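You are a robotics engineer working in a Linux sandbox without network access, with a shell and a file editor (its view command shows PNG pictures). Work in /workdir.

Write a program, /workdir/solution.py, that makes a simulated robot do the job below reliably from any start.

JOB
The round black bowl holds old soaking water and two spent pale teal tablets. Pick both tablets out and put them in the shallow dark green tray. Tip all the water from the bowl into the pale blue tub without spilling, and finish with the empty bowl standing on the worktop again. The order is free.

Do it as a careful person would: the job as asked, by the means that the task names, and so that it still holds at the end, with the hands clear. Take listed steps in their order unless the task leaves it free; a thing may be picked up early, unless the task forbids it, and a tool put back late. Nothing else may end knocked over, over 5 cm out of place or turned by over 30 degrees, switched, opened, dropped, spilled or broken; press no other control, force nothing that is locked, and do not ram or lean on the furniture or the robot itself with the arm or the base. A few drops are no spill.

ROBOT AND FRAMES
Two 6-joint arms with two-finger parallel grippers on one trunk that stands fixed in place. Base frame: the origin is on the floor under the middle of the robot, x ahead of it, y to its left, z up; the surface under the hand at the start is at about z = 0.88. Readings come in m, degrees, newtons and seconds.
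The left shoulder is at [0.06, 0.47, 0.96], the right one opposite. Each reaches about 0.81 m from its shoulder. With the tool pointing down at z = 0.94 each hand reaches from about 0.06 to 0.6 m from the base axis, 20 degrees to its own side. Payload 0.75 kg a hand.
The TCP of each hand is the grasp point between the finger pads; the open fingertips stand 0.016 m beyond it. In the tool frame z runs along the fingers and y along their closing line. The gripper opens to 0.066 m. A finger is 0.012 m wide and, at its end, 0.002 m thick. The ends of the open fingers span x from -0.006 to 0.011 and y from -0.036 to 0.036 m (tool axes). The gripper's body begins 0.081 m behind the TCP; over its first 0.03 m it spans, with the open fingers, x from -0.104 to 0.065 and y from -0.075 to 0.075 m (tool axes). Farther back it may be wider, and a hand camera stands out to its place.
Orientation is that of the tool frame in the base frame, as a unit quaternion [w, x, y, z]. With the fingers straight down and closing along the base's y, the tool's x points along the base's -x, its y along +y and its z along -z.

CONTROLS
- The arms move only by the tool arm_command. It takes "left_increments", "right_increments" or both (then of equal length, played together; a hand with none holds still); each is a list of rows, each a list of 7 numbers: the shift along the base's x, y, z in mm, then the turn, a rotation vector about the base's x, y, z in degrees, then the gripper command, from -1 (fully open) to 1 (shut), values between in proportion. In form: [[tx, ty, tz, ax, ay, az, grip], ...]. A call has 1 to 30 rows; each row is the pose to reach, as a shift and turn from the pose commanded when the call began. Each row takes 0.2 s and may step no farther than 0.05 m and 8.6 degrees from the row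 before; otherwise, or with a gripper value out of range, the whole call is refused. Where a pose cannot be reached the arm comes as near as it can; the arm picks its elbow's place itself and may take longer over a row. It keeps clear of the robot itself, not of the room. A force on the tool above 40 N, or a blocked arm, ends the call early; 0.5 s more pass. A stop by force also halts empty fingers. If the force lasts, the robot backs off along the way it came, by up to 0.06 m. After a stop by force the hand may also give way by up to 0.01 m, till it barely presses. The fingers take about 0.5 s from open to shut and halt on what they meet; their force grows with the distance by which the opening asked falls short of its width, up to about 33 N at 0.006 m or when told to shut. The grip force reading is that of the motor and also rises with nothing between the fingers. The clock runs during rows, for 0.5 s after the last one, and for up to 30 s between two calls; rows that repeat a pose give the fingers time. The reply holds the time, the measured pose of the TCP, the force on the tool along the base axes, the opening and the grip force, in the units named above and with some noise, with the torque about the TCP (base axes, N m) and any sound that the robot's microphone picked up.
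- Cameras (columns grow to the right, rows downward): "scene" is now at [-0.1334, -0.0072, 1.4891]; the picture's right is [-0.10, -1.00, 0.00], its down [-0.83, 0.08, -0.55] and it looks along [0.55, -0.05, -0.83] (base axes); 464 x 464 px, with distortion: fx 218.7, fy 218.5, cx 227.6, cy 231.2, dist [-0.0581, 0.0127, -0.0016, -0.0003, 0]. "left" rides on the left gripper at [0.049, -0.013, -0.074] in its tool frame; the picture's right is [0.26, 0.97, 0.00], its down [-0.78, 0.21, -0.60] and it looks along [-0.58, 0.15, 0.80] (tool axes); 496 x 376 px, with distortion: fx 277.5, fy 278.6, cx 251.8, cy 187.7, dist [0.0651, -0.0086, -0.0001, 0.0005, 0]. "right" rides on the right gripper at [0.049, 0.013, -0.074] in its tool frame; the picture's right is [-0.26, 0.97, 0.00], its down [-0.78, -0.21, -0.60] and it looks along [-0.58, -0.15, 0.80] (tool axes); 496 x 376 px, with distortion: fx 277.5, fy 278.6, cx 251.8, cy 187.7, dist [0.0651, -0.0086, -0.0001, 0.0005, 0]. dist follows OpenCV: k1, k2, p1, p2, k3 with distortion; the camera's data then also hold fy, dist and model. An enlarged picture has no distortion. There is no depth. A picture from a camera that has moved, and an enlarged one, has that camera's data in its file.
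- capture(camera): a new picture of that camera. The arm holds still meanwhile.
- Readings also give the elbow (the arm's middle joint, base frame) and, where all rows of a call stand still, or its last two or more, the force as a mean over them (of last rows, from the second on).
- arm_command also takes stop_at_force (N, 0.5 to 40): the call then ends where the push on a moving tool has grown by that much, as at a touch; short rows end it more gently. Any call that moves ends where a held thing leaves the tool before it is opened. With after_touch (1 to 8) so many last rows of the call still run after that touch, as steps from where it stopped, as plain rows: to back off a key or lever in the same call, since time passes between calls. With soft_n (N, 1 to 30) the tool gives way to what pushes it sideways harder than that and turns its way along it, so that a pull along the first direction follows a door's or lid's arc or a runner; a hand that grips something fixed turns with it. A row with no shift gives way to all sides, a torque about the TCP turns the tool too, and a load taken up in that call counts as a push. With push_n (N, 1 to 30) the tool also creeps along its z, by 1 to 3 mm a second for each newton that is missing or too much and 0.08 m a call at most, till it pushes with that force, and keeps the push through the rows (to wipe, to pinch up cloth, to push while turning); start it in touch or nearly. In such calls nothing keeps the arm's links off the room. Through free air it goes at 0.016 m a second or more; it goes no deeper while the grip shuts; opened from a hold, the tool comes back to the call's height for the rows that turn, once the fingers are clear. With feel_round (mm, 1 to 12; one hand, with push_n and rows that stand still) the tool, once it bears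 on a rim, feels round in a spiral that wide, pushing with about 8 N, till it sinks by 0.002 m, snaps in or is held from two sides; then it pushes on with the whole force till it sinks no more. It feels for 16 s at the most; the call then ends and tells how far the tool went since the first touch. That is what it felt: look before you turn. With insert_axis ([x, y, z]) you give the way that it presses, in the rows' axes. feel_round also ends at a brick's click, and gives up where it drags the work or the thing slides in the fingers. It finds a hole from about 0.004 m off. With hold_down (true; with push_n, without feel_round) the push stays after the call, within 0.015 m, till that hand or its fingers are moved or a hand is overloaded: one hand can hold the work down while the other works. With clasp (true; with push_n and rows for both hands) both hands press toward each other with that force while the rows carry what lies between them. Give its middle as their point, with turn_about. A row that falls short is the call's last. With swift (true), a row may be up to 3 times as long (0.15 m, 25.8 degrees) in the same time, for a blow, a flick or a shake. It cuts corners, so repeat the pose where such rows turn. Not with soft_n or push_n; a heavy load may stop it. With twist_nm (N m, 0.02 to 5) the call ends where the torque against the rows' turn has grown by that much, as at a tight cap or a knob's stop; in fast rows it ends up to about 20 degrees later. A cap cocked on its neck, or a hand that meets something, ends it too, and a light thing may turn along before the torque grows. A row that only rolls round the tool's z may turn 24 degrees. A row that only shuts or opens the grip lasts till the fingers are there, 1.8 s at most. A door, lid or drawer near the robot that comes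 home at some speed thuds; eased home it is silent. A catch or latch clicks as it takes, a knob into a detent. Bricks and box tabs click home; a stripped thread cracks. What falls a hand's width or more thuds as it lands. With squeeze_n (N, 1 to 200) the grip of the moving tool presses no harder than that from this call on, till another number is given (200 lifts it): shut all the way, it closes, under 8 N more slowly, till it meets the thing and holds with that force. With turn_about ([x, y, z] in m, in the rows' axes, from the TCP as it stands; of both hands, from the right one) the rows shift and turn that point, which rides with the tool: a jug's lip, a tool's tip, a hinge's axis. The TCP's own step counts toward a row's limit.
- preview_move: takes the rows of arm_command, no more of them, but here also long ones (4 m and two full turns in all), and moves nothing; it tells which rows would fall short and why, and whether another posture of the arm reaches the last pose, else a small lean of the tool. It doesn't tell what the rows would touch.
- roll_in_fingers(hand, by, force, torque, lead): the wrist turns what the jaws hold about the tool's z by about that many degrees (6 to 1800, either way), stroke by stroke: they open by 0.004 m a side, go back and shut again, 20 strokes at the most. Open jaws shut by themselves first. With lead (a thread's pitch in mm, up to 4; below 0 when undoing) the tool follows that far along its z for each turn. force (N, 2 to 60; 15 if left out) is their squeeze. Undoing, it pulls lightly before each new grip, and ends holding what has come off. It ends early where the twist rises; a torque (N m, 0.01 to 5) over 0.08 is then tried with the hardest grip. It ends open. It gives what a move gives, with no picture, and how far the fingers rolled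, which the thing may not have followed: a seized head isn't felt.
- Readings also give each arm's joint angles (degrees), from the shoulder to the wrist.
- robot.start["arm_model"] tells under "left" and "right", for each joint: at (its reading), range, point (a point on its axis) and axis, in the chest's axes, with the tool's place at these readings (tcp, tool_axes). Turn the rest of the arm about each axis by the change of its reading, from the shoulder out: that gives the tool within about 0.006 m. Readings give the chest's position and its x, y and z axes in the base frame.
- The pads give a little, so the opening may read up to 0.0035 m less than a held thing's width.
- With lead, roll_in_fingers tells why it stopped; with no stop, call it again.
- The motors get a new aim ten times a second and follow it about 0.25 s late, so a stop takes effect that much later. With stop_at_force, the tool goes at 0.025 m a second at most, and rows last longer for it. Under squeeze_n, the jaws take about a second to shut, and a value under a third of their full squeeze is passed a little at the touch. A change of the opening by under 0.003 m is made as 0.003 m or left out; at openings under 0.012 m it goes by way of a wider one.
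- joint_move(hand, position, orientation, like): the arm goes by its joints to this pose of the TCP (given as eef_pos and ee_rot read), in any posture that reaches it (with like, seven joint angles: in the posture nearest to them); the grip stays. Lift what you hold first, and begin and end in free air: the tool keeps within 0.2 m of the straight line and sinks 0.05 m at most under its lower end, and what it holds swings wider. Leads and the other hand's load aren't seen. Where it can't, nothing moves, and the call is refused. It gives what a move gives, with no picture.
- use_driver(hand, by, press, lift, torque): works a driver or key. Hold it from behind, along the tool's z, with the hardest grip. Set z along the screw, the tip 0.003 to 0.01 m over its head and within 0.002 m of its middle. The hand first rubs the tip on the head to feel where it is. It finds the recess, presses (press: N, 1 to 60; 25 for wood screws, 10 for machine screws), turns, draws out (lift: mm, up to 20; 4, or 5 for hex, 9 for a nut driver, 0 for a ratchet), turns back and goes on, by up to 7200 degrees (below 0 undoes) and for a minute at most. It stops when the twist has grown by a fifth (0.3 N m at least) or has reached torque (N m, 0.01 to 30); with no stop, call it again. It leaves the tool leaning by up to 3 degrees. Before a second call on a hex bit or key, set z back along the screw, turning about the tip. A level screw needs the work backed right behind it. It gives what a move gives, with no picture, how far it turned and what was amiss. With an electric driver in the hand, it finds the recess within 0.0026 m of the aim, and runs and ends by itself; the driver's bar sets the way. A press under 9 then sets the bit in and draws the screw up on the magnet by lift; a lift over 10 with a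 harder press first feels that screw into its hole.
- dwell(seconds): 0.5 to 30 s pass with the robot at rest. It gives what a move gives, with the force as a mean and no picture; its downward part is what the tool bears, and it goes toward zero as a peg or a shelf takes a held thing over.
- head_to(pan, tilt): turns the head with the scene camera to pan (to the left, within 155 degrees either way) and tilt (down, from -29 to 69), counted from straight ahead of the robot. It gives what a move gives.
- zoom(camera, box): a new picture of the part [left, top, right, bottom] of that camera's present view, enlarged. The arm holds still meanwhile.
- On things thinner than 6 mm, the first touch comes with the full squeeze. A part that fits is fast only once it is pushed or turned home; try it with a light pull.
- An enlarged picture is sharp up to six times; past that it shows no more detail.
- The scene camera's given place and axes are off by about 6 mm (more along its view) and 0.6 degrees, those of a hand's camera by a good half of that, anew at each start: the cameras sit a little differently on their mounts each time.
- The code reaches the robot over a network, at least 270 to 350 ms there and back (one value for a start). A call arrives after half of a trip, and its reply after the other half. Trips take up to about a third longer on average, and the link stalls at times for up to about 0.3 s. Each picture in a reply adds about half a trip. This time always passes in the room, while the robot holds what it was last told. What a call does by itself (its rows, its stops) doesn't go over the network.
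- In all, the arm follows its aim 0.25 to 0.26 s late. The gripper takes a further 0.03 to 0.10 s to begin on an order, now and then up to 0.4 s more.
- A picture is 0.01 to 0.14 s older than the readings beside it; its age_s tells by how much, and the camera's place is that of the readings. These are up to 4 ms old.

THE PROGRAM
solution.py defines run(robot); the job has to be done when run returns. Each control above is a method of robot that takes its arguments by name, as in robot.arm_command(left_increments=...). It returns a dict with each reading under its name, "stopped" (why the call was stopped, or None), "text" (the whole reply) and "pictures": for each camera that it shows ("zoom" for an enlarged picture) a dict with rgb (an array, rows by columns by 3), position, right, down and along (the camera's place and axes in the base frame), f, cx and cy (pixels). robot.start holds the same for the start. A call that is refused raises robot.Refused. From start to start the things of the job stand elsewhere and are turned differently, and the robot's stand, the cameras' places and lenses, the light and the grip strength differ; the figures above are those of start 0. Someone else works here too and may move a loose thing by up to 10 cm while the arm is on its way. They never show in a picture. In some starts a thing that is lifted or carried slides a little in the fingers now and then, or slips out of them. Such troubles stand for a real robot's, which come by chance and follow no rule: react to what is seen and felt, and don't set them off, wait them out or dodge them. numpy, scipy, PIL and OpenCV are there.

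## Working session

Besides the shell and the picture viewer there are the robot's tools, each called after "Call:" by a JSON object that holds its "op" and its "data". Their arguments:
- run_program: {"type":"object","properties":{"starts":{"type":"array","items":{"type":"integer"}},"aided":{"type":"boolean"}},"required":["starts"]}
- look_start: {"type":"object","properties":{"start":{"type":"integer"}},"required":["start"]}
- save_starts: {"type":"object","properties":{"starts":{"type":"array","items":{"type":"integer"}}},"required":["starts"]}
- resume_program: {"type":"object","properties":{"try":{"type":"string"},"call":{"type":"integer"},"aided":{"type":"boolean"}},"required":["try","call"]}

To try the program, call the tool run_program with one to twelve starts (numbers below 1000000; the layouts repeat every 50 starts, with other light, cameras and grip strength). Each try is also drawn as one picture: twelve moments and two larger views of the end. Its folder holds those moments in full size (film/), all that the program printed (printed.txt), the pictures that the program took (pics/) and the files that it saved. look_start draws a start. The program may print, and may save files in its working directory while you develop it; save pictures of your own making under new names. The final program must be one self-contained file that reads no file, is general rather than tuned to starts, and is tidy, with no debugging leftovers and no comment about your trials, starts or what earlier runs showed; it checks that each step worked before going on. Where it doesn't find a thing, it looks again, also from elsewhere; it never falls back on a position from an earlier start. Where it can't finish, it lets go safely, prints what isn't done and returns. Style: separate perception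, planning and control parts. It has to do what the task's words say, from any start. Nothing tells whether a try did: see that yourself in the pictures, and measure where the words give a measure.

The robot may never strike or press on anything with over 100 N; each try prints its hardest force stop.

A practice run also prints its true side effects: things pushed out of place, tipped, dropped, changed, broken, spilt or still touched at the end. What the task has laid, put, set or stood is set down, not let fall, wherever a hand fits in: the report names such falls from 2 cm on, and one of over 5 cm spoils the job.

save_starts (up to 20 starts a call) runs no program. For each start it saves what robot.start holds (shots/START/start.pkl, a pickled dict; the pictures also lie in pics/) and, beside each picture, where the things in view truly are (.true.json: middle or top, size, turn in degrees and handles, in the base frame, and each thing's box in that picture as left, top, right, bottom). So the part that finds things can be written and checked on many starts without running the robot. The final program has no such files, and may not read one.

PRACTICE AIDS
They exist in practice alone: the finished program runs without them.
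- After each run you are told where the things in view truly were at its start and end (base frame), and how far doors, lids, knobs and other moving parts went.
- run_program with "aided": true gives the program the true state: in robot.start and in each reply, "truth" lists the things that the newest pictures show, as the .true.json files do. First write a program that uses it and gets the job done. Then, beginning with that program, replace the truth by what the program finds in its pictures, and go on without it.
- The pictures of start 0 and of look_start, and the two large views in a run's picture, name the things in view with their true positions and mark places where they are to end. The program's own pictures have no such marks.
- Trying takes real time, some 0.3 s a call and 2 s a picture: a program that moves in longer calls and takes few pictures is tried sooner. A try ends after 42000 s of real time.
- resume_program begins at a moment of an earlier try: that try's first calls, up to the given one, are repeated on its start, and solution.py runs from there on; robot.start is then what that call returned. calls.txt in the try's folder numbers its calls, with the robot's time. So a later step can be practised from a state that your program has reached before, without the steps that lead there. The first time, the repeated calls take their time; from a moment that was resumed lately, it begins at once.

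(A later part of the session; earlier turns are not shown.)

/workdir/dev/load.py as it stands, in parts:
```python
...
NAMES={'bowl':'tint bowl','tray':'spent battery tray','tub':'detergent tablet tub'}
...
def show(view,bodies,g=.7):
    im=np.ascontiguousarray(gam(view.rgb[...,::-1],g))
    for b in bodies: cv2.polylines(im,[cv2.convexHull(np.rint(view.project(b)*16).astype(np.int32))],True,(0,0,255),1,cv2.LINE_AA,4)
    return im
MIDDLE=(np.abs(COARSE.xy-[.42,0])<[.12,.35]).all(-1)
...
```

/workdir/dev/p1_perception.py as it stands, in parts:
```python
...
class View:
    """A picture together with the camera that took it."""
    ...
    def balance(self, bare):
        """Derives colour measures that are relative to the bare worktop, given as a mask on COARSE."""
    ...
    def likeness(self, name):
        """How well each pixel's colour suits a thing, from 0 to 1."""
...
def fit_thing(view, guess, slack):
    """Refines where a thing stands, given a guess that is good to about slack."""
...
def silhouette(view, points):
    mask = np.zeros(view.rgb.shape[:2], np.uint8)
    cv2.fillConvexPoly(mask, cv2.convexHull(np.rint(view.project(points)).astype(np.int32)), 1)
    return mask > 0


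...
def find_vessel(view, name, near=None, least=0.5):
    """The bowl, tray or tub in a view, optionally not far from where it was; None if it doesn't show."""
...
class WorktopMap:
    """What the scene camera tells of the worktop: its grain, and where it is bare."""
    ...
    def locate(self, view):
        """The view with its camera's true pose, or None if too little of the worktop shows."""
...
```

```bash
cd /workdir; cat dev/p1_perception.py
```

```text
# ---------------------------------------------------------------------------------- perception

class Grid:
    """A raster over the work area: rows run along x and columns along y."""

    def __init__(self, step, low=(0.16, -0.5), high=(0.8, 0.5)):
        self.step, self.low = step, np.array(low)
        self.xy = np.stack(np.meshgrid(*[np.arange(a, b, step) for a, b in zip(low, high)], indexing="ij"), -1)

    def at(self, z):
        return np.dstack([self.xy, np.full(self.xy.shape[:2], z)])

    def lookup(self, image, points):
        cells = np.rint((points[..., :2] - self.low) / self.step).astype(int)
        return image[np.clip(cells[..., 0], 0, image.shape[0] - 1), np.clip(cells[..., 1], 0, image.shape[1] - 1)]


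FINE, COARSE = Grid(0.001), Grid(0.004)


class View:
    """A picture together with the camera that took it."""

    def __init__(self, picture):
        self.rgb = picture["rgb"].astype(np.float32)
        u, _, vt = np.linalg.svd(np.array([picture["right"], picture["down"], picture["along"]]).T)
        self.pose = Pose(np.array(picture["position"], float), u @ vt)
        self.lens = np.array([[picture["f"], 0, picture["cx"]],
                              [0, picture.get("fy", picture["f"]), picture["cy"]], [0, 0, 1.0]])
        self.dist = np.array(picture.get("dist", np.zeros(5)), float)

    def seen_from(self, pose):
        view = copy.copy(self)
        view.pose = pose
        return view

    def project(self, points):
        local = (points - self.pose.position) @ self.pose.axes
        depth = np.maximum(local[..., 2], 1e-4)
        x, y = local[..., 0] / depth, local[..., 1] / depth
        r2 = np.minimum(x * x + y * y, 3.0)
        k1, k2, p1, p2, k3 = self.dist
        gain = 1 + r2 * (k1 + r2 * (k2 + r2 * k3))
        bent = np.stack([x * gain + 2 * p1 * x * y + p2 * (r2 + 2 * x * x),
                         y * gain + 2 * p2 * x * y + p1 * (r2 + 2 * y * y)], -1)
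        pixels = bent * self.lens[[0, 1], [0, 1]] + self.lens[:2, 2]
        return np.where((r2 < 3.0)[..., None], pixels, -1e3)

    def rays(self, pixels):
        flat = cv2.undistortPoints(np.asarray(pixels, float).reshape(-1, 1, 2), self.lens, self.dist)[:, 0]
        return np.c_[flat, np.ones(len(flat))] @ self.pose.axes.T

    def on_level(self, pixels, z):
        rays = self.rays(pixels)
        return self.pose.position + rays * ((z - self.pose.position[2]) / rays[:, 2:])

    def from_above(self, image, points):
        """Resamples an image of this view on a raster of points; what is out of view is 0."""
        pixels = self.project(points).astype(np.float32)
        return cv2.remap(image, pixels[..., 0], pixels[..., 1], cv2.INTER_LINEAR)

    def balance(self, bare):
        """Derives colour measures that are relative to the bare worktop, given as a mask on COARSE."""
        samples = self.from_above(self.rgb, COARSE.at(WORKTOP))[bare]
        samples = samples[samples.min(1) > 0]
        if len(samples) < 50:
            samples = self.rgb.reshape(-1, 3)
        level = samples.mean(1)
        grey = np.median(samples[level >= 0.5 * np.percentile(level, 90)], 0)
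        smooth = cv2.GaussianBlur(self.rgb, (0, 0), 1.2)
        red, green, blue = np.moveaxis(np.log((smooth + 2) / (grey + 2)), -1, 0)
        self.light, self.greenness, self.blueness = (red + green + blue) / 3, green - red, blue - green
        self.glare = smooth.max(2) > 248
        self.brightness = (self.rgb / grey).mean(2)
        self.teal = (self.rgb / grey) @ np.float32([-1, 0.5, 0.5])
        return self

    def likeness(self, name):
        """How well each pixel's colour suits a thing, from 0 to 1."""
        def above(value, low, high):
            return np.clip((value - low) / (high - low), 0, 1)

        light, green, blue = self.light, self.greenness, self.blueness
        if name == "bowl":
            return above(-light, 0.4, 0.7) * above(blue - green, -0.17, -0.09)
        if name == "tray":
            return above(green - blue, 0.08, 0.17) * above(green, 0.05, 0.11) * above(-light, -0.15, 0.05)
        if name == "tub":
            return np.maximum(above(green + blue, 0.06, 0.14) * above(blue, -0.02, 0.03), self.glare) * above(light, -0.3, -0.05)
        if name == "tablet":
            return above(green, 0.12, 0.22) * above(blue, -0.04, 0.01) * above(light, -0.9, -0.5)
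        tint = np.maximum(np.abs(green), np.maximum(np.abs(blue), np.abs(green + blue)))
        return ((tint < 0.08) & (light > -0.55) & (light < 0.45) & ~self.glare).astype(np.float32)


def ring(radius, z, count=48):
    angles = np.linspace(0, 2 * np.pi, count, endpoint=False)
    return np.c_[radius * np.cos(angles), radius * np.sin(angles), np.full(count, z)]


def rounded_box(length, width, z, corner=0.012):
    points = ring(corner, z, 24) @ turn(UP, 7.5).T
    points[:, :2] += np.sign(points[:, :2]) * [length / 2 - corner, width / 2 - corner]
    return points


SHAPES = {"bowl": np.r_[ring(BOWL_FOOT_RADIUS, 0), ring(BOWL_RADIUS, BOWL_HEIGHT)],
          "tablet": np.r_[ring(TABLET_RADIUS, 0, 24), ring(TABLET_RADIUS, TABLET_HEIGHT, 24)],
          **{name: np.r_[rounded_box(a - 0.004, b - 0.004, 0.002), rounded_box(a, b, h)]
             for name, (a, b, h) in BOX_SIZES.items()}}


@dataclass
class Thing:
    name: str
    foot: np.ndarray        # the middle of its underside
    yaw: float = 0.0
    support: float = 0.0    # the share of its outline that the picture bore out

    @property
    def pose(self):
        return Pose(self.foot, turn(UP, self.yaw))

    @property
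    def points(self):
        return self.pose.apply(SHAPES[self.name])

    def distance(self, point):
        return np.linalg.norm(point[..., :2] - self.foot[:2], axis=-1)

    def outside_by(self, points):
        """Level distance of points from the rim: negative within it."""
        if self.name not in BOX_SIZES:
            return self.distance(points) - SHAPES[self.name][:, 0].max()
        beyond = np.abs(self.pose.inverse().apply(points)[..., :2]) - np.array(BOX_SIZES[self.name][:2]) / 2 + 0.012
        return np.linalg.norm(np.maximum(beyond, 0), axis=-1) + np.minimum(beyond.max(-1), 0) - 0.012


def outline_weights(pixels, spacing):
    """Evenly spaced samples of a convex outline, as blends of its corners, and their outward normals."""
    hull = cv2.convexHull(pixels.astype(np.float32), returnPoints=False)[:, 0]
    edges = pixels[np.roll(hull, -1)] - pixels[hull]
    lengths = np.maximum(np.linalg.norm(edges, axis=1), 1e-6)
    starts = np.cumsum(lengths) - lengths
    along = np.arange(0, lengths.sum(), max(spacing, lengths.sum() / 300))
    edge = np.searchsorted(starts, along, side="right") - 1
    share = (along - starts[edge]) / lengths[edge]
    weights = np.zeros((len(along), len(pixels)))
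    weights[np.arange(len(along)), hull[edge]] = 1 - share
    weights[np.arange(len(along)), np.roll(hull, -1)[edge]] += share
    normals = unit(edges[edge] @ np.array([[0.0, -1.0], [1.0, 0.0]]))
    outward = np.sign(((weights @ pixels - pixels.mean(0)) * normals).sum(1, keepdims=True))
    return weights, normals * outward


def fit_outlines(view, image, bodies, start, reaches, contrast, prior):
    """Fits convex bodies to the places where an image falls off from their inside to their outside.

    bodies(values) gives a list of point sets; prior is how far each value may be expected to stray.
    Returns the values and the share of the outline that lies on such an edge.
    """
    values, support = np.array(start, float), 0.0
    for reach in reaches:
        samples = [outline_weights(view.project(body), 2.0) for body in bodies(values)]
        normals = np.vstack([normal for _, normal in samples])

        def outline(v):
            return view.project(np.vstack([w @ body for (w, _), body in zip(samples, bodies(v))]))

        steps = np.arange(-reach - 3, reach + 3.1, 0.5)
        lines = outline(values)[:, None] + normals[:, None] * steps[:, None]
        profile = ndimage.map_coordinates(image, [lines[..., 1], lines[..., 0]], order=1, cval=np.nan)
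        fall = np.nan_to_num(-ndimage.gaussian_filter1d(profile, 2.0, axis=1, order=1))[:, 5:-5]
        rows, peak = np.arange(len(fall)), fall[:, 1:-1].argmax(1) + 1
        before, best, after = fall[rows, peak - 1], fall[rows, peak], fall[rows, peak + 1]
        found = (best > contrast / 8) & (best >= np.maximum(before, after))
        if found.sum() < 8:
            return values, 0.0
        offset = steps[peak + 5] + 0.25 * (before - after) / np.minimum(before - 2 * best + after, -1e-9)
        edges = outline(values) + normals * np.where(found, offset, 0)[:, None]

        def misfit(v):
            return np.r_[((outline(v) - edges) * normals).sum(1)[found], (v - start) / prior]

        values = least_squares(misfit, values, loss="cauchy", f_scale=max(0.7, reach / 6), x_scale=prior).x
        support = (np.abs(misfit(values)[:found.sum()]) < 2.0).sum() / len(found)
    return values, support


def fit_thing(view, guess, slack):
    """Refines where a thing stands, given a guess that is good to about slack."""
    image, contrast = {"bowl": (-view.brightness, 0.1), "tablet": (cv2.GaussianBlur(view.teal, (0, 0), 0.8), 0.05)
                       }.get(guess.name) or (view.likeness(guess.name), 0.3)
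    reach = np.clip(slack * view.lens[0, 0] / np.linalg.norm(guess.foot - view.pose.position), 3, 30)

    def placed(values, support=0.0):
        return Thing(guess.name, np.array([*values[:2], guess.foot[2]]), values[2], support)

    prior = np.array([0.02, 0.02, 20.0 if guess.name in BOX_SIZES else 0.01])
    return placed(*fit_outlines(view, image, lambda v: [placed(v).points], [*guess.foot[:2], guess.yaw],
                                (reach, max(reach / 2, 3), 3), contrast, prior))


def silhouette(view, points):
    mask = np.zeros(view.rgb.shape[:2], np.uint8)
    cv2.fillConvexPoly(mask, cv2.convexHull(np.rint(view.project(points)).astype(np.int32)), 1)
    return mask > 0


def disc(radius, step):
    size = 2 * int(radius / step) + 1
    return cv2.getStructuringElement(cv2.MORPH_ELLIPSE, (size, size)).astype(np.float32)


def blobs(view, name, grid, z, radius, allowed=True, count=3):
    """The places, best first, where a patch of a thing's colour and size stands out."""
    top = view.from_above(view.likeness(name), grid.at(z))
    inner, middle, outer = [disc(radius * scale, grid.step) for scale in (0.9, 1.35, 1.8)]
    sums = [cv2.filter2D(top, -1, kernel, borderType=cv2.BORDER_CONSTANT) for kernel in (inner, middle, outer)]
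    score = (sums[0] / inner.sum() - 0.8 * (sums[2] - sums[1]) / (outer.sum() - middle.sum())) * allowed
    places = []
    while len(places) < count and score.max() > 0.25:
        places.append(grid.xy[np.unravel_index(score.argmax(), score.shape)])
        score[np.linalg.norm(grid.xy - places[-1], axis=-1) < 1.5 * radius] = 0
    return places


def find_vessel(view, name, near=None, least=0.5):
    """The bowl, tray or tub in a view, optionally not far from where it was; None if it doesn't show."""
    likeness = view.likeness(name)
    allowed = True if near is None else near.distance(COARSE.xy) < 0.15

    def filling(thing):
        mask = silhouette(view, thing.points)
        return likeness[mask].mean() if mask.any() else 0.0

    found = [] if near is None else [fit_thing(view, near, 0.008)]
    middle = WORKTOP + SHAPES[name][:, 2].max() * 0.55
    for place in blobs(view, name, COARSE, middle, 0.05 if name == "bowl" else 0.06, allowed):
        guesses = [Thing(name, np.array([*place, WORKTOP]), yaw) for yaw in range(0, 1 if name == "bowl" else 180, 10)]
        found.append(fit_thing(view, fit_thing(view, max(guesses, key=filling), 0.02), 0.008))
    found = [thing for thing in found if thing.support > least and filling(thing) > 0.8 * least]
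    return max(found, key=lambda thing: thing.support, default=None)


def find_tablets(view, around, span, z, least=0.45):
    """Tablets that lie at height z within span of a point."""
    grid = Grid(0.001, around[:2] - span - 0.025, around[:2] + span + 0.025)
    allowed = np.linalg.norm(grid.xy - around[:2], axis=-1) < span
    tablets = []
    for place in blobs(view, "tablet", grid, z + 0.7 * TABLET_HEIGHT, TABLET_RADIUS, allowed, 4):
        tablet = fit_thing(view, Thing("tablet", np.array([*place, z])), 0.005)
        if tablet.support > least and all(tablet.distance(other.foot) > TABLET_RADIUS for other in tablets):
            tablets.append(tablet)
    return tablets


def speckle(view):
    """The worktop's grain as seen from above on FINE, and the mask of where it shows."""
    points = FINE.at(WORKTOP)
    level = np.log(view.from_above(view.brightness, points) + 0.04)
    grain = cv2.GaussianBlur(level, (0, 0), 1.0) - cv2.GaussianBlur(level, (0, 0), 3.5)
    plain = (view.from_above(view.likeness("worktop"), points) > 0.5) & (np.abs(grain) < 0.14)
    plain = cv2.erode(cv2.medianBlur(plain.astype(np.uint8), 3), np.ones((7, 7), np.uint8)) > 0
    return np.clip(grain, -0.06, 0.06) * plain, plain


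class WorktopMap:
    """What the scene camera tells of the worktop: its grain, and where it is bare."""

    def __init__(self, views):
        self.eye = views[0].pose.position
        self.grain = np.zeros(FINE.xy.shape[:2], np.float32)
        plain = np.zeros(self.grain.shape, bool)
        for view in views:
            grain, shows = speckle(view)
            self.grain[shows & ~plain] = grain[shows & ~plain]
            plain |= shows
        self.plain = plain
        self.bare = FINE.lookup(plain, COARSE.xy)

    def matches(self, view, reach, half=14):
        """Pixels of a view and the points of the map whose grain they show."""
        grain, plain = speckle(view)
        cover = cv2.blur(plain.astype(np.float32), (2 * half + 1,) * 2, borderType=cv2.BORDER_CONSTANT)
        cells = np.argwhere(cover[half:-half:10, half:-half:10] > 0.75) * 10 + half
        cells = cells[np.argsort(np.linalg.norm(FINE.xy[tuple(cells.T)] - view.pose.position[:2], axis=1))[:600]]
        padded, span = np.pad(self.grain, reach + half), 2 * (reach + half) + 1
        pairs = []
        for i, j in cells[::max(1, len(cells) // 200)]:
            patch = grain[i - half:i + half + 1, j - half:j + half + 1]
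            score = cv2.matchTemplate(padded[i:i + span, j:j + span], patch, cv2.TM_CCORR_NORMED)
            a, b = np.unravel_index(score.argmax(), score.shape)
            if score[a, b] > 0.4 and 0 < min(a, b) and max(a, b) < 2 * reach:
                finer = [0.5 * (low - high) / min(low - 2 * peak + high, -1e-9)
                         for low, peak, high in (score[a - 1:a + 2, b], score[a, b - 1:b + 2])]
                pairs.append([*FINE.xy[i, j], *(FINE.xy[i, j] + (np.array([a, b]) + finer - reach) * FINE.step)])
        pairs = np.reshape(pairs, (-1, 2, 2))
        return pairs[:, 0], pairs[:, 1]

    def locate(self, view):
        """The view with its camera's true pose, or None if too little of the worktop shows."""
        for reach in (45, 10, 4):
            seen, mapped = self.matches(view.balance(self.bare), reach)
            if len(seen) < 12:
                return None
            if reach > 10:
                _, agree = cv2.estimateAffine2D(seen * 1000, mapped * 1000, ransacReprojThreshold=2.5)
                seen, mapped = seen[agree[:, 0] > 0], mapped[agree[:, 0] > 0]
                if len(seen) < 8:
                    return None
            pixels = view.project(np.c_[seen, np.full(len(seen), WORKTOP)])

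            def corrected(change):
                return view.seen_from(view.pose.moved(change[:3] / 1000, change[3:]))

            def misfit(change):
                miss = (corrected(change).on_level(pixels, WORKTOP)[:, :2] - mapped) * 1000
                return np.r_[miss.ravel(), change * [0.02, 0.02, 0.02, 0.05, 0.05, 0.05]]

            fit = least_squares(misfit, np.zeros(6), loss="cauchy", f_scale=1.0 if reach > 10 else 0.4)
            view = corrected(fit.x)
        close = np.linalg.norm(fit.fun[:-6].reshape(-1, 2), axis=1) < 0.8
        view.matched = (int(close.sum()), len(close))
        spread = np.sqrt(np.linalg.eigvalsh(np.cov(mapped[close].T))) if close.sum() >= 25 else [0.0]
        return view.balance(self.bare) if min(spread) > 0.015 else None


def calibrate_mount(view, nominal, gap):
    """The hand camera's pose in the tool frame, from the outline of the fingers; None if unclear."""
    def fingers(change):
        correction = nominal @ nominal.moved(change[:3], change[3:]).inverse()
        return [correction.apply(finger_points(gap, side, (0, 0.035))) for side in (-1, 1)]

    prior = np.array([0.004, 0.004, 0.004, 0.1, 0.1, 0.1])
    change, support = fit_outlines(view.seen_from(nominal), -view.brightness, fingers, np.zeros(6),
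                                   (30, 14, 6, 3), 0.12, prior)
    view.support = support
    return nominal.moved(change[:3], change[3:]) if support > 0.4 else None
```

```bash
cd /workdir; cat dev/load.py; echo ------; cat dev/t8.py; echo ------; cat dev/kin.py; echo -----; cat solution.py
```

```text
import sys,time,pickle,glob,json,os
from mont import mont
for f in ['p0_head.py','p1_perception.py','p2_planning.py']:
    if os.path.exists('/workdir/dev/'+f): exec(compile(open('/workdir/dev/'+f).read(),f,'exec'))
np.set_printoptions(suppress=True,linewidth=200,precision=4)
NAMES={'bowl':'tint bowl','tray':'spent battery tray','tub':'detergent tablet tub'}
def gam(i,g=0.7): return (255*(i/255.)**g).astype('uint8')
def show(view,bodies,g=.7):
    im=np.ascontiguousarray(gam(view.rgb[...,::-1],g))
    for b in bodies: cv2.polylines(im,[cv2.convexHull(np.rint(view.project(b)*16).astype(np.int32))],True,(0,0,255),1,cv2.LINE_AA,4)
    return im
MIDDLE=(np.abs(COARSE.xy-[.42,0])<[.12,.35]).all(-1)
DS=['1','4','6','9','15','18','53','58','61','64']
------
from load import *
ims=[]
for f in DS:
    L=pickle.load(open(f'../runs/005_start{f}/log.pkl','rb')); T={t['name']:t for t in L['truth']}
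    for key in ['wide','all']:
        v=View(L[key]).balance(MIDDLE); out=[];B=[]; t0=time.time()
        for n in NAMES:
            t=find_vessel(v,n)
            out.append(n+' None' if t is None else '%s %s %4.0f s%.2f'%(n,((t.foot[:2]-T[NAMES[n]]['centre'][:2])*1000).round(0),(t.yaw-T[NAMES[n]]['yaw']+90)%180-90 if n!='bowl' else 0,t.support))
            if t: B.append(t.points)
        print(f,key,*out,'%.1fs'%(time.time()-t0),sep=' | ')
    tiles=[View(p).balance(MIDDLE) for p in L['tiles']]
    M=WorktopMap(tiles+[v])
    for h,m,p,tr in L['hand']:
        t0=time.time(); H=View(p); W=M.locate(H)
        if W is None: print('    ',h,'not located'); continue
        s0=L['start']; nom=read_pose(s0,h).inverse()@View(s0['pictures'][h]).pose
        mt=calibrate_mount(W,nom,m[h+'_finger_gap']); 
        b=find_vessel(W,'bowl',least=.4); b0=find_vessel(v,'bowl')
        tabs=[] if b is None else find_tablets(W,b.foot,.032,WORKTOP+FLOOR)
        print('    ',h,W.matched,'drot',turn_between(H.pose.axes,W.pose.axes).round(1),'dp',((W.pose.position-H.pose.position)*1000).round(1),'mount',None if mt is None else ((mt.position-nom.position)*1000).round(1),'%.2f'%W.support,'bowl',b and (((b.foot-b0.foot)[:2]*1000).round(1),round(float(b.support),2)),[(round(float(t.distance(b.foot)*1000),1),round(float(t.support),2)) for t in tabs],'%.1fs'%(time.time()-t0))
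------
from lib import *
class Kin:
    def __init__(s,start,h):
        m=start['arm_model'][h]; idx=[0,1,3,4,5,6]; s.idx=idx
        s.q0=np.radians(m['at'])[idx]; s.lim=np.radians(m['range'])[idx]
        s.pt=np.array(m['point'])[idx]+[0,0,0.96]; a=np.array(m['axis'])[idx]; s.ax=a/np.linalg.norm(a,axis=1)[:,None]
        s.tcp=np.array(m['tcp'])+[0,0,.96]; u,_,vt=np.linalg.svd(np.array(m['tool_axes']).T); s.R0=u@vt
    def fk(s,q):
        R=np.eye(3);t=np.zeros(3);A=[];P=[]
        for a,p,d in zip(s.ax,s.pt,q-s.q0):
            A.append(R@a);P.append(R@p+t)
            r=Rot.from_rotvec(a*d).as_matrix(); t=t+R@(p-r@p); R=R@r
        tcp=R@s.tcp+t; A=np.array(A);P=np.array(P)
        return tcp,R@s.R0,np.r_[np.cross(A,tcp-P).T,A.T]
    def ik(s,p,R,q):
        for i in range(30):
            a,B,J=s.fk(q); e=np.r_[p-a,Rot.from_matrix(R@B.T).as_rotvec()]
            if np.abs(e).max()<1e-6:break
            q=q+np.linalg.solve(J.T@J+1e-6*np.eye(6),J.T@e)
        return q
-----
import numpy as np, pickle
from scipy.spatial.transform import Rotation as Rot
LOG={}
def qR(q): return Rot.from_quat([q[1],q[2],q[3],q[0]]).as_matrix()
DOWN=np.diag([-1.,1,-1])
def rv(v): return Rot.from_rotvec(np.radians(v)).as_matrix()
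class Arm:
    def __init__(s,robot,h):
        s.r=robot;s.h=h;s.p=np.array(robot.start[h+'_eef_pos']);s.R=qR(robot.start[h+'_ee_rot']);s.g=-1
    def go(s,p,R=None,g=None,step=0.04,hold=1):
        R=s.R if R is None else R; s.g=s.g if g is None else g
        d=np.array(p)-s.p; w=Rot.from_matrix(R@s.R.T).as_rotvec(degrees=True)
        n=int(max(1,np.ceil(np.linalg.norm(d)/step),np.ceil(np.linalg.norm(w)/7)))
        rows=[[*(d*1000*k/n),*(w*k/n),s.g] for k in range(1,n+1)]; rows+=[rows[-1]]*hold
        r=s.r.arm_command(**{s.h+'_increments':rows})
        s.p=np.array(p,float);s.R=R
        return r
def zoom_at(robot,c,P,half):
    v=np.array(P)-c['position']; z=v@c['along']; u=c['f']*(v@c['right'])/z+c['cx']; w=c['f']*(v@c['down'])/z+c['cy']; half*=c['f']
    return robot.zoom(camera='scene',box=[int(u-half),int(w-half),int(u+half),int(w+half)])['pictures']['zoom']
def run(robot):
    s=robot.start; T={t['name']:t for t in s['truth']}; LOG['start']=s
    A={h:Arm(robot,h) for h in ['left','right']}
    A['left'].go([.3,.47,1.16],DOWN); A['right'].go([.3,-.47,1.16],DOWN)
    robot.head_to(pan=0,tilt=47)
    r=robot.capture(camera='scene'); c=LOG['wide']=r['pictures']['scene']; LOG['truth']=list(r['truth'])
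    LOG['all']=zoom_at(robot,c,[.42,0,.88],.45)
    LOG['tiles']=[zoom_at(robot,c,[.42,y,.88],.27) for y in (.17,-.17)]
    b=np.array(T['tint bowl']['centre']); LOG['hand']=[]
    for h,sg in [('left',1),('right',-1)]:
        a=A[h]
        m=a.go([.33,.22*sg,1.06],DOWN); r=robot.capture(camera=h); LOG['hand'].append((h,m,r['pictures'][h],r['truth']))
        d=b[:2]-[.06,.47*sg]; az=np.degrees(np.arctan2(d[1],d[0]))
        R=rv([0,0,az])@DOWN@rv([0,-15,0]) if sg<0 else rv([0,0,az+70])@DOWN@rv([0,15,0])
        los=R@np.array([-.35,.14*sg,.93]); p=b+[0,0,.03]-los*.19-R@[.049,-.013*sg,-.074]
        m=a.go(p,R); r=robot.capture(camera=h); LOG['hand'].append((h,m,r['pictures'][h],r['truth']))
        a.go([.3,.47*sg,1.16],DOWN)
    pickle.dump(LOG,open('log.pkl','wb'))
```

```bash
cd /workdir/dev; time python t8.py
```

```text
1 | wide | bowl [7. 5.]    0 s1.00 | tray [16.  5.]   -1 s1.00 | tub [ 8. -4.]   -0 s0.86 | 0.2s
1 | all | bowl [5. 4.]    0 s0.93 | tray [14.  4.]    0 s1.00 | tub [ 7. -5.]    0 s0.52 | 0.2s
     left (158, 158) drot [-2.   0.8  2.3] dp [3.  9.5 4.4] mount [ 0.  -0.2  3. ] 0.64 bowl None [] 0.7s
     left (225, 262) drot [-1.4  1.8  1.9] dp [9.1 6.  9.5] mount [ 0.  -0.2  3. ] 0.62 bowl (array([ 0.6, -2.6]), 0.48) [(17.1, 1.0), (16.5, 0.69)] 0.8s
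     right (152, 156) drot [ 0.1  1.2 -0.8] dp [ 8.8 -5.6 19.5] mount [-1.  -1.9 -9.4] 0.62 bowl None [] 0.7s
     right (180, 186) drot [-0.2  1.5 -0.4] dp [ 6.8 -3.2 19. ] mount [-1.1 -2.2 -9.4] 0.62 bowl (array([-0.2, -2.7]), 0.54) [(18.1, 0.79), (15.6, 0.51)] 0.8s
4 | wide | bowl [3. 8.]    0 s1.00 | tray [17.  9.]  -90 s0.69 | tub [7. 8.]   -2 s1.00 | 0.1s
4 | all | bowl [1. 7.]    0 s0.98 | tray [6. 9.]    1 s1.00 | tub [2. 8.]   -1 s0.99 | 0.2s
     left (166, 179) drot [ 2.5 -3.1 -1.2] dp [ 3.2  1.6 -5.6] mount [-2.8 -0.2  2.7] 0.53 bowl (array([0.2, 0.6]), 0.69) [(16.5, 0.7), (15.7, 0.57)] 0.7s
     left (145, 176) drot [ 2.6 -3.  -0.9] dp [ 0.5  2.5 -9.2] mount [-2.8 -0.2  2.8] 0.64 bowl (array([2.1, 0.9]), 0.77) [(16.2, 1.0), (16.2, 0.67)] 0.8s
     right (176, 185) drot [1.8 1.3 0.3] dp [ 3.   0.8 -0.7] mount [-1.8 -2.   2.6] 0.63 bowl None [] 0.7s
     right (177, 188) drot [1.1 1.2 0.8] dp [5.8 2.5 1.2] mount [-1.8 -2.   2.5] 0.53 bowl None [] 0.7s
6 | wide | bowl [ 0. 10.]    0 s1.00 | tray [ 1. 11.]   -7 s0.86 | tub [ 3. 11.]    0 s1.00 | 0.2s
6 | all | bowl [-1.  9.]    0 s0.99 | tray [ 2. 10.]   -0 s0.65 | tub [ 2. 11.]    0 s1.00 | 0.2s
     left (172, 174) drot [-1.4 -1.   0.2] dp [-0.6  6.2 -0.1] mount [-3.8  2.3 -1.1] 0.61 bowl None [] 0.7s
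     left (195, 198) drot [-1.8 -0.8  0.1] dp [0.3 7.  0.6] mount [-3.7  2.4 -1.1] 0.51 bowl None [] 0.6s
     right (166, 167) drot [-0.8  1.5 -2. ] dp [ 2.4  7.3 -1.3] mount [ 2.3 -1.9  0.3] 0.64 bowl None [] 0.7s
     right (174, 182) drot [-0.9  1.6 -2. ] dp [ 3.   4.6 -2. ] mount [ 2.3 -2.   0.3] 0.65 bowl (array([ 0.1, -1. ]), 0.88) [(16.0, 0.62), (16.0, 0.51)] 0.7s
9 | wide | bowl [-6.  0.]    0 s1.00 | tray [-5. -1.]   11 s0.82 | tub [-4.  2.]    0 s1.00 | 0.2s
9 | all | bowl [-7. -1.]    0 s0.98 | tray [-6. -1.]    3 s0.71 | tub [-7.  1.]    0 s1.00 | 0.2s
     left (173, 173) drot [-0.6  2.4  0.9] dp [-1.4  0.   2.6] mount [-1.3  2.1 -2.3] 0.53 bowl None [] 0.8s
     left (186, 195) drot [-0.5  2.4  0.2] dp [-0.3  5.3  2.3] mount [-1.3  2.1 -2.4] 0.64 bowl None [] 0.8s
     right (166, 166) drot [3.2 1.6 0.3] dp [-9.7  0.  -1.6] mount [ 1.9 -0.1  0.1] 0.64 bowl None [] 0.7s
     right (180, 186) drot [1.8 2.  0.9] dp [-4.4 -3.5 -1.9] mount [ 1.9 -0.1  0.1] 0.65 bowl None [] 0.7s
15 | wide | bowl [-10.  11.]    0 s1.00 | tray [-5. 10.]   -0 s0.97 | tub [-8. 13.]    0 s1.00 | 0.2s
15 | all | bowl [-11.  11.]    0 s0.97 | tray [-6. 10.]   -0 s0.72 | tub [-9. 12.]    0 s1.00 | 0.3s
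     left (171, 173) drot [-0.2  4.8 -1.8] dp [ 6.1 18.4  1.5] mount [-8.1  2.1  1.9] 0.59 bowl None [] 0.7s
     left (190, 196) drot [ 0.1  4.  -4.2] dp [-1.9 25.  -3.9] mount [ 0.1 -4.3 15.3] 0.48 bowl (array([2.3, 0.9]), 0.44) [(16.9, 0.55), (14.7, 1.0)] 0.8s
     right (172, 174) drot [ 0.2  0.6 -2.2] dp [-6.1 12.8  0.1] mount [-1.   0.9 -1.9] 0.63 bowl None [] 0.7s
     right (175, 185) drot [ 0.2  0.9 -2.1] dp [-8.3 12.  -0.7] mount [-1.   0.8 -1.9] 0.63 bowl (array([0.6, 0.1]), 0.67) [(19.5, 0.6), (16.5, 0.56)] 0.7s
18 | wide | bowl [13.  7.]    0 s1.00 | tray [17.  5.]    3 s0.97 | tub [8. 5.]    2 s0.99 | 0.1s
18 | all | bowl [12.  6.]    0 s0.98 | tray [16.  5.]   -0 s1.00 | tub [7. 3.]   -0 s0.94 | 0.2s
     left (157, 163) drot [1.  3.9 1.6] dp [28.4 14.1  1.6] mount [-8.   3.3  3.8] 0.63 bowl None [] 0.7s
     left (248, 265) drot [1.4 3.7 0.7] dp [27.9 17.9 -0.3] mount [-8.   3.3  3.8] 0.63 bowl (array([2.3, 0.6]), 0.85) [(16.0, 1.0), (15.9, 1.0)] 0.8s
     right (145, 155) drot [-2.   0.9  1.9] dp [10.3 -3.7  7.5] mount [ 1.4 -2.  -5.5] 0.63 bowl None [] 0.7s
     right (150, 155) drot [-2.4 -0.9  1.2] dp [18.1 -2.9  6.2] mount [ 1.5 -2.  -5.4] 0.62 bowl (array([-0. , -0.6]), 0.98) [(15.3, 0.69), (19.5, 0.74)] 0.7s
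53 | wide | bowl [ -5. -12.]    0 s1.00 | tray [ 306. -205.]  -10 s0.60 | tub [ -3. -10.]    0 s1.00 | 0.2s
53 | all | bowl None | tray [ 300. -205.]   -3 s0.65 | tub [ -5. -12.]    0 s1.00 | 0.2s
     left (159, 168) drot [ 3.7 -0.3  0.6] dp [  5.9 -10.1  -7.9] mount [-6.1  2.6  2.9] 0.63 bowl None [] 0.7sTraceback (most recent call last):
  File "/workdir/dev/t8.py", line 21, in <module>
    print('    ',h,W.matched,'drot',turn_between(H.pose.axes,W.pose.axes).round(1),'dp',((W.pose.position-H.pose.position)*1000).round(1),'mount',None if mt is None else ((mt.position-nom.position)*1000).round(1),'%.2f'%W.support,'bowl',b and (((b.foot-b0.foot)[:2]*1000).round(1),round(float(b.support),2)),[(round(float(t.distance(b.foot)*1000),1),round(float(t.support),2)) for t in tabs],'%.1fs'%(time.time()-t0))
                                                                                                                                                                                                                                                             ^^^^^^^
AttributeError: 'NoneType' object has no attribute 'foot'

real	0m23.911s
user	0m22.023s
sys	0m2.107s
```

View /workdir/start0/pics/000_scene.png

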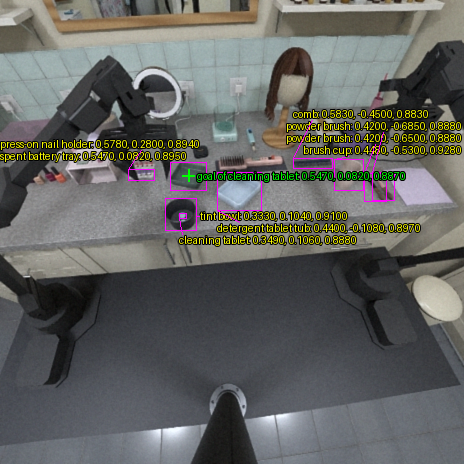

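```bash
cd /workdir/dev; cat mont.py; cat > t14.py <<'E'
from load import *
ims=[]
for f in ['4','6','9','53','1','18']:
    L=pickle.load(open(f'../runs/005_start{f}/log.pkl','rb')); T={t['name']:t for t in L['truth']}
    v=View(L['all']).balance(MIDDLE); w=View(L['wide']).balance(MIDDLE); b0=find_vessel(w,'bowl')
    tiles=[View(p).balance(MIDDLE) for p in L['tiles']]
    M=WorktopMap(tiles+[v])
    for h,m,p,tr in L['hand'][1::2]:
        W=M.locate(View(p)); b=fit_thing(W,b0,.008); print(f,h,b.support,(b.foot-b0.foot)*1000, W.likeness('bowl')[silhouette(W,b.points)].mean())
        ims.append(show(W,[b.points]))
cv2.imwrite('v.png',np.vstack([np.hstack(ims[i:i+4]) for i in (0,4,8)]))
E
python t14.py
```

```text
import sys,pickle,numpy as np,cv2
def mont(ims,cols):
    h=max(i.shape[0] for i in ims); w=max(i.shape[1] for i in ims)
    rows=(len(ims)+cols-1)//cols
    M=np.zeros((rows*h,cols*w,3),np.uint8)
    for k,i in enumerate(ims):
        M[k//cols*h:k//cols*h+i.shape[0],k%cols*w:k%cols*w+i.shape[1]]=i
    return M
if __name__=='__main__':
    ims=[]
    for s in range(20):
        d=pickle.load(open(f'shots/{s}/start.pkl','rb'))
        im=cv2.resize(d['pictures']['scene']['rgb'][60:300,60:400,::-1].copy(),None,fx=1.4,fy=1.4,interpolation=cv2.INTER_CUBIC)
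        cv2.putText(im,str(s),(5,20),0,0.7,(0,255,255),2)
        ims.append(im)
    cv2.imwrite('dev/m0.png',mont(ims[:12],3));cv2.imwrite('dev/m1.png',mont(ims[12:],3))
4 left 0.7737226277372263 [ 0.2056 -0.5343  0.    ] 0.9019817
4 right 0.6030150753768844 [-2.1995 -1.952   0.    ] 0.922958
6 left 0.4564459930313589 [-0.2102 -0.7756  0.    ] 0.8737006
6 right 0.8806584362139918 [-0.928  -1.7222  0.    ] 0.816795
9 left 0.6274509803921569 [ 2.201  -0.8962  0.    ] 0.8372246
9 right 0.824 [-0.5468 -1.4856  0.    ] 0.76343083
53 left 0.621160409556314 [-1.4244 -1.4533  0.    ] 0.8589758
53 right 0.8914728682170543 [-1.18   -2.5104  0.    ] 0.7693259
1 left 0.4777327935222672 [-1.2778 -3.7246  0.    ] 0.89722615
1 right 0.5443037974683544 [-2.1016 -3.8044  0.    ] 0.8293823
18 left 0.8458646616541353 [ 1.5424 -0.1787  0.    ] 0.84263134
18 right 0.9793388429752066 [-0.7163 -1.4056  0.    ] 0.7845505
```

View /workdir/dev/v.png

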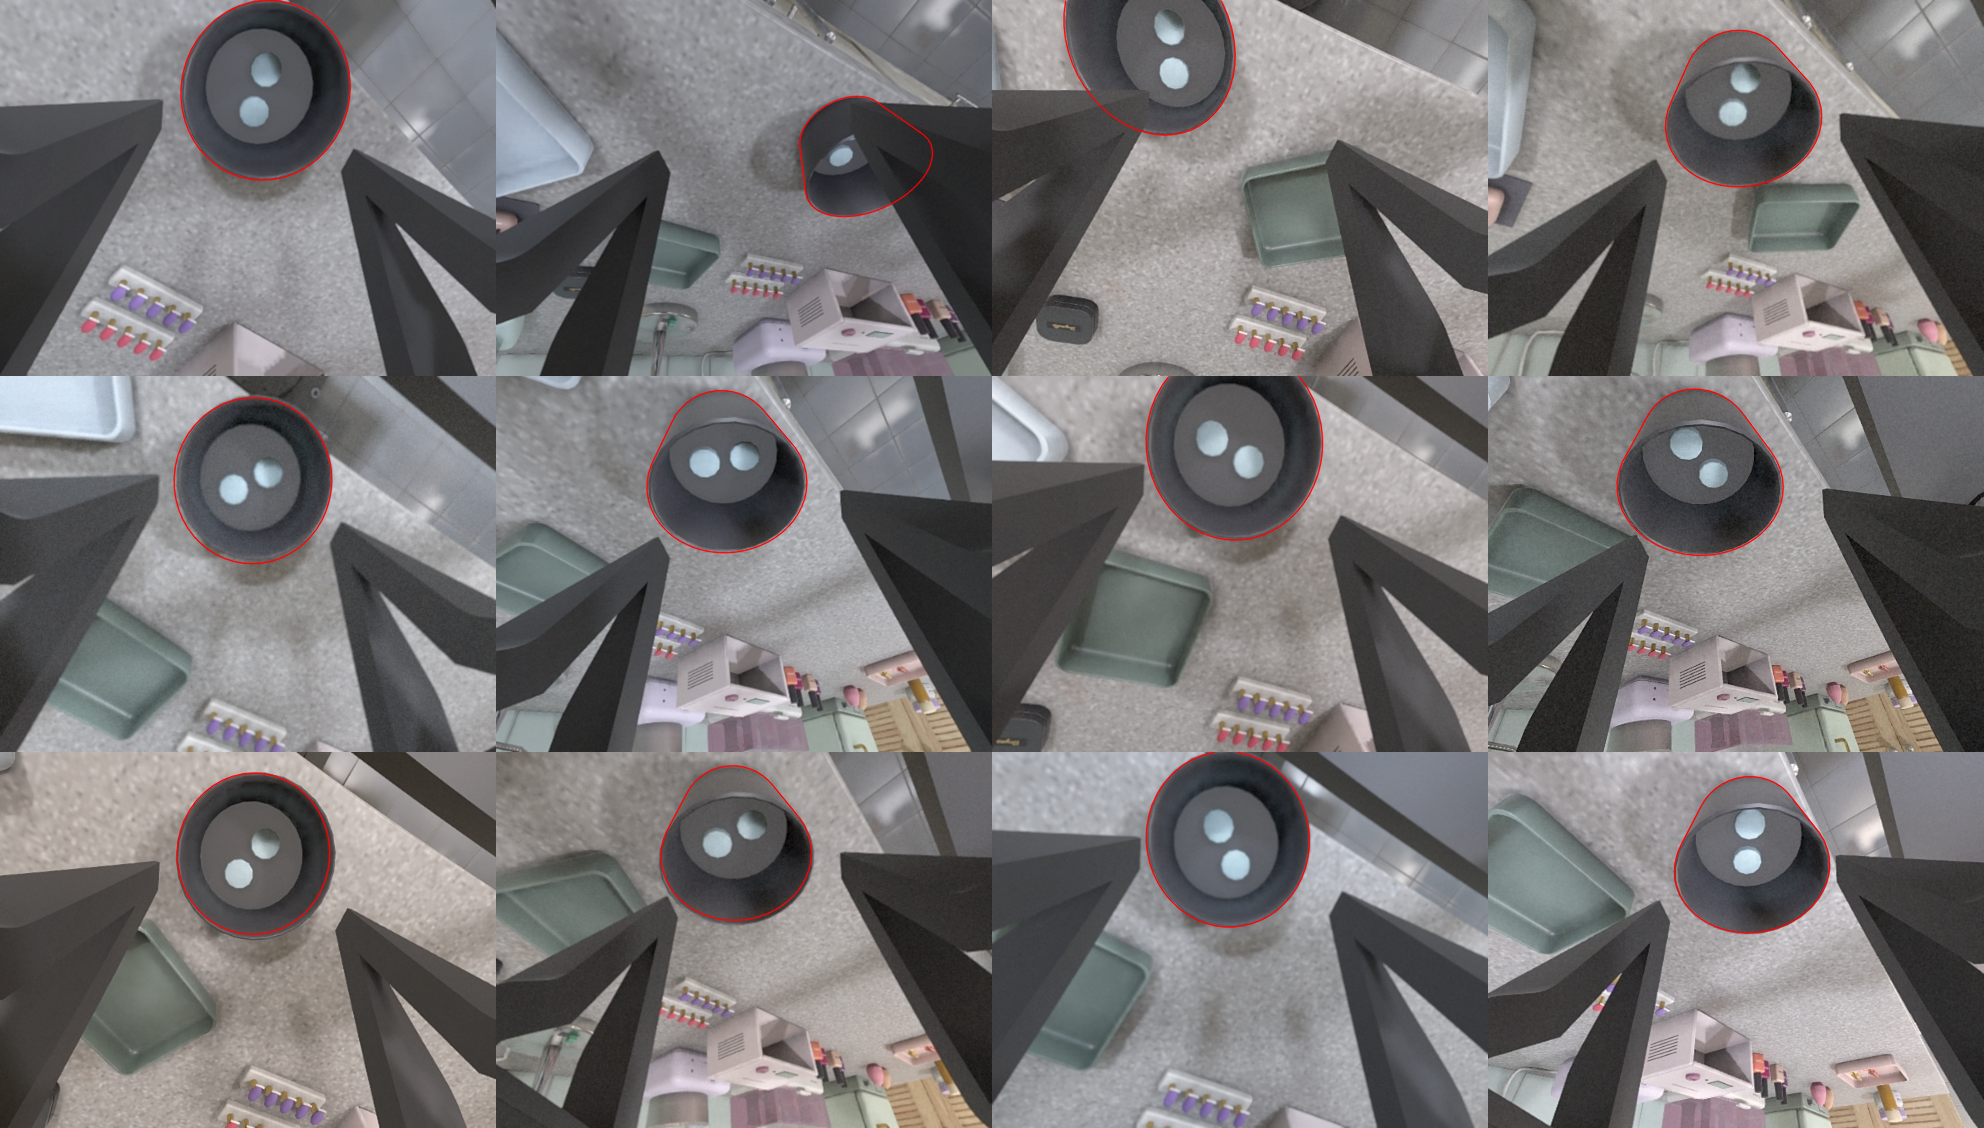

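```bash
cd /workdir/dev; cat > t15.py <<'E'
from load import *
S={'L':np.array([.06,.47]),'R':np.array([.06,-.47])}
for s in range(20):
    f=glob.glob(f'../shots/{s}/pics/*scene*.true.json')[0]
    J=json.load(open(f)); 
    if s==0: print(type(J), (list(J.keys()) if isinstance(J,dict) else J[0]))
    J=J if isinstance(J,list) else J.get('things',J)
    T={t['name']:t for t in J}
    o=[]
    for n in NAMES:
        if NAMES[n] not in T: o.append(n+' hidden'.ljust(30)); continue
        c=np.array(T[NAMES[n]]['centre'][:2]); o.append('%s (%.2f,%5.2f) L%.2f R%.2f'%(n,*c,np.linalg.norm(c-S['L']),np.linalg.norm(c-S['R'])))
    print('%2d'%s,*o,sep=' | ')
d=pickle.load(open('../shots/0/start.pkl','rb')); print(d['arm_model'])
E
python t15.py; ls ../runs
```

```text
<class 'dict'> ['time_s', 'things']
 0 | bowl (0.33, 0.10) L0.46 R0.64 | tray (0.55, 0.08) L0.62 R0.74 | tub (0.44,-0.11) L0.69 R0.52
 1 | bowl (0.32, 0.07) L0.48 R0.60 | tray (0.48, 0.04) L0.60 R0.66 | tub (0.34,-0.18) L0.71 R0.40
 2 | bowl (0.34, 0.14) L0.44 R0.67 | tray (0.51, 0.12) L0.57 R0.74 | tub (0.39,-0.13) L0.69 R0.47
 3 | bowl (0.30, 0.07) L0.47 R0.59 | tray (0.47, 0.05) L0.59 R0.67 | tub (0.38,-0.12) L0.67 R0.47
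 4 | bowl (0.40, 0.17) L0.45 R0.72 | tray (0.64, 0.06) L0.71 R0.79 | tub (0.49,-0.12) L0.73 R0.55
 5 | bowl (0.30, 0.12) L0.42 R0.64 | tray (0.51, 0.08) L0.60 R0.71 | tub (0.36,-0.10) L0.64 R0.48
 6 | bowl (0.35,-0.03) L0.58 R0.53 | tray (0.44, 0.14) L0.50 R0.71 | tub (0.46,-0.21) L0.78 R0.47
 7 | bowl (0.30, 0.11) L0.43 R0.63 | tray (0.49, 0.08) L0.58 R0.70 | tub (0.38,-0.16) L0.70 R0.45
 8 | bowl (0.29, 0.15) L0.40 R0.66 | tray (0.46, 0.11) L0.54 R0.70 | tub (0.40,-0.11) L0.67 R0.49
 9 | bowl (0.34, 0.09) L0.47 R0.63 | tray (0.57, 0.07) L0.64 R0.74 | tub (0.35,-0.08) L0.63 R0.48
10 | bowl (0.39, 0.11) L0.49 R0.66 | tray (0.56, 0.11) L0.62 R0.76 | tub (0.46,-0.15) L0.74 R0.51
11 | bowl (0.29, 0.15) L0.39 R0.67 | tray (0.53, 0.08) L0.61 R0.73 | tub (0.32,-0.12) L0.65 R0.43
12 | bowl (0.33, 0.14) L0.43 R0.66 | tray (0.51, 0.04) L0.62 R0.68 | tub (0.38,-0.15) L0.70 R0.46
13 | bowl (0.32, 0.05) L0.49 R0.58 | tray (0.52, 0.07) L0.61 R0.71 | tub (0.37,-0.19) L0.73 R0.41
14 | bowl (0.34, 0.10) L0.46 R0.64 | tray (0.50,-0.05) L0.69 R0.61 | tub (0.33,-0.16) L0.68 R0.41
15 | bowl (0.41, 0.05) L0.55 R0.63 | tray (0.40, 0.25) L0.41 R0.79 | tub (0.30,-0.11) L0.62 R0.44
16 | bowl (0.32, 0.13) L0.43 R0.65 | tray (0.49, 0.06) L0.59 R0.69 | tub (0.34,-0.20) L0.72 R0.39
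17 | bowl (0.31, 0.10) L0.45 R0.62 | tray (0.52, 0.05) L0.62 R0.69 | tub (0.29,-0.10) L0.61 R0.44
18 | bowl (0.29, 0.13) L0.41 R0.64 | tray (0.46, 0.06) L0.57 R0.66 | tub (0.32,-0.15) L0.68 R0.41
19 | bowl (0.34, 0.10) L0.47 R0.63 | tray (0.52, 0.09) L0.59 R0.73 | tub (0.30,-0.16) L0.68 R0.39
{'left': {'at': [59.63, 13.68, 0.0, 52.0, 0.07, 115.04, 59.53], 'range': [[-175.0, 175.0], [-104.0, 70.0], [0.0, 0.0], [2.0, 178.0], [-175.0, 175.0], [-105.0, 126.0], [-175.0, 175.0]], 'point': [[0.06, 0.47, -0.048], [0.06, 0.47, 0.0], [0.06, 0.47, 0.0], [0.1251, 0.3589, 0.2774], [0.2173, 0.2017, 0.3598], [0.2633, 0.1231, 0.401], [0.2626, 0.1241, 0.2963]], 'axis': [[0.0, 0.0, -1.0], [0.8627, 0.5057, 0.0], [0.0, 0.0, 0.0], [0.8627, 0.5057, 0.0], [-0.4608, 0.7861, -0.412], [0.863, 0.5052, -0.0012], [0.0073, -0.0102, 0.9999]], 'slides': [False, False, False, False, False, False, False], 'tcp': [0.262, 0.1251, 0.2013], 'tool_axes': [[-1.0, 0.0014, 0.0066], [0.0014, 0.9999, 0.0102], [-0.0065, 0.0102, -0.9999]]}, 'right': {'at': [-0.02, -19.21, 0.0, 90.68, 0.02, 108.92, 0.11], 'range': [[-175.0, 175.0], [-104.0, 70.0], [0.0, 0.0], [2.0, 178.0], [-175.0, 175.0], [-105.0, 126.0], [-175.0, 175.0]], 'point': [[0.06, -0.47, -0.0481], [0.06, -0.47, 0.0], [0.06, -0.47, 0.0], [0.0175, -0.47, 0.3029], [0.2071, -0.4701, 0.3665], [0.302, -0.4701, 0.3983], [0.3013, -0.4701, 0.2935]], 'axis': [[0.0, 0.0, 1.0], [0.0004, 1.0, 0.0], [0.0, 0.0, 0.0], [0.0004, 1.0, 0.0], [0.9481, -0.0004, 0.3179], [0.0003, 1.0, 0.0004], [-0.0067, 0.0004, -1.0]], 'slides': [False, False, False, False, False, False, False], 'tcp': [0.3007, -0.47, 0.1985], 'tool_axes': [[-1.0, 0.003, 0.006], [0.003, 1.0, 0.0003], [-0.006, 0.0004, -1.0]]}}
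002_start0
003_start0
004_start0
005_start1
005_start15
005_start18
005_start4
005_start53
005_start58
005_start6
005_start61
005_start64
005_start9
```

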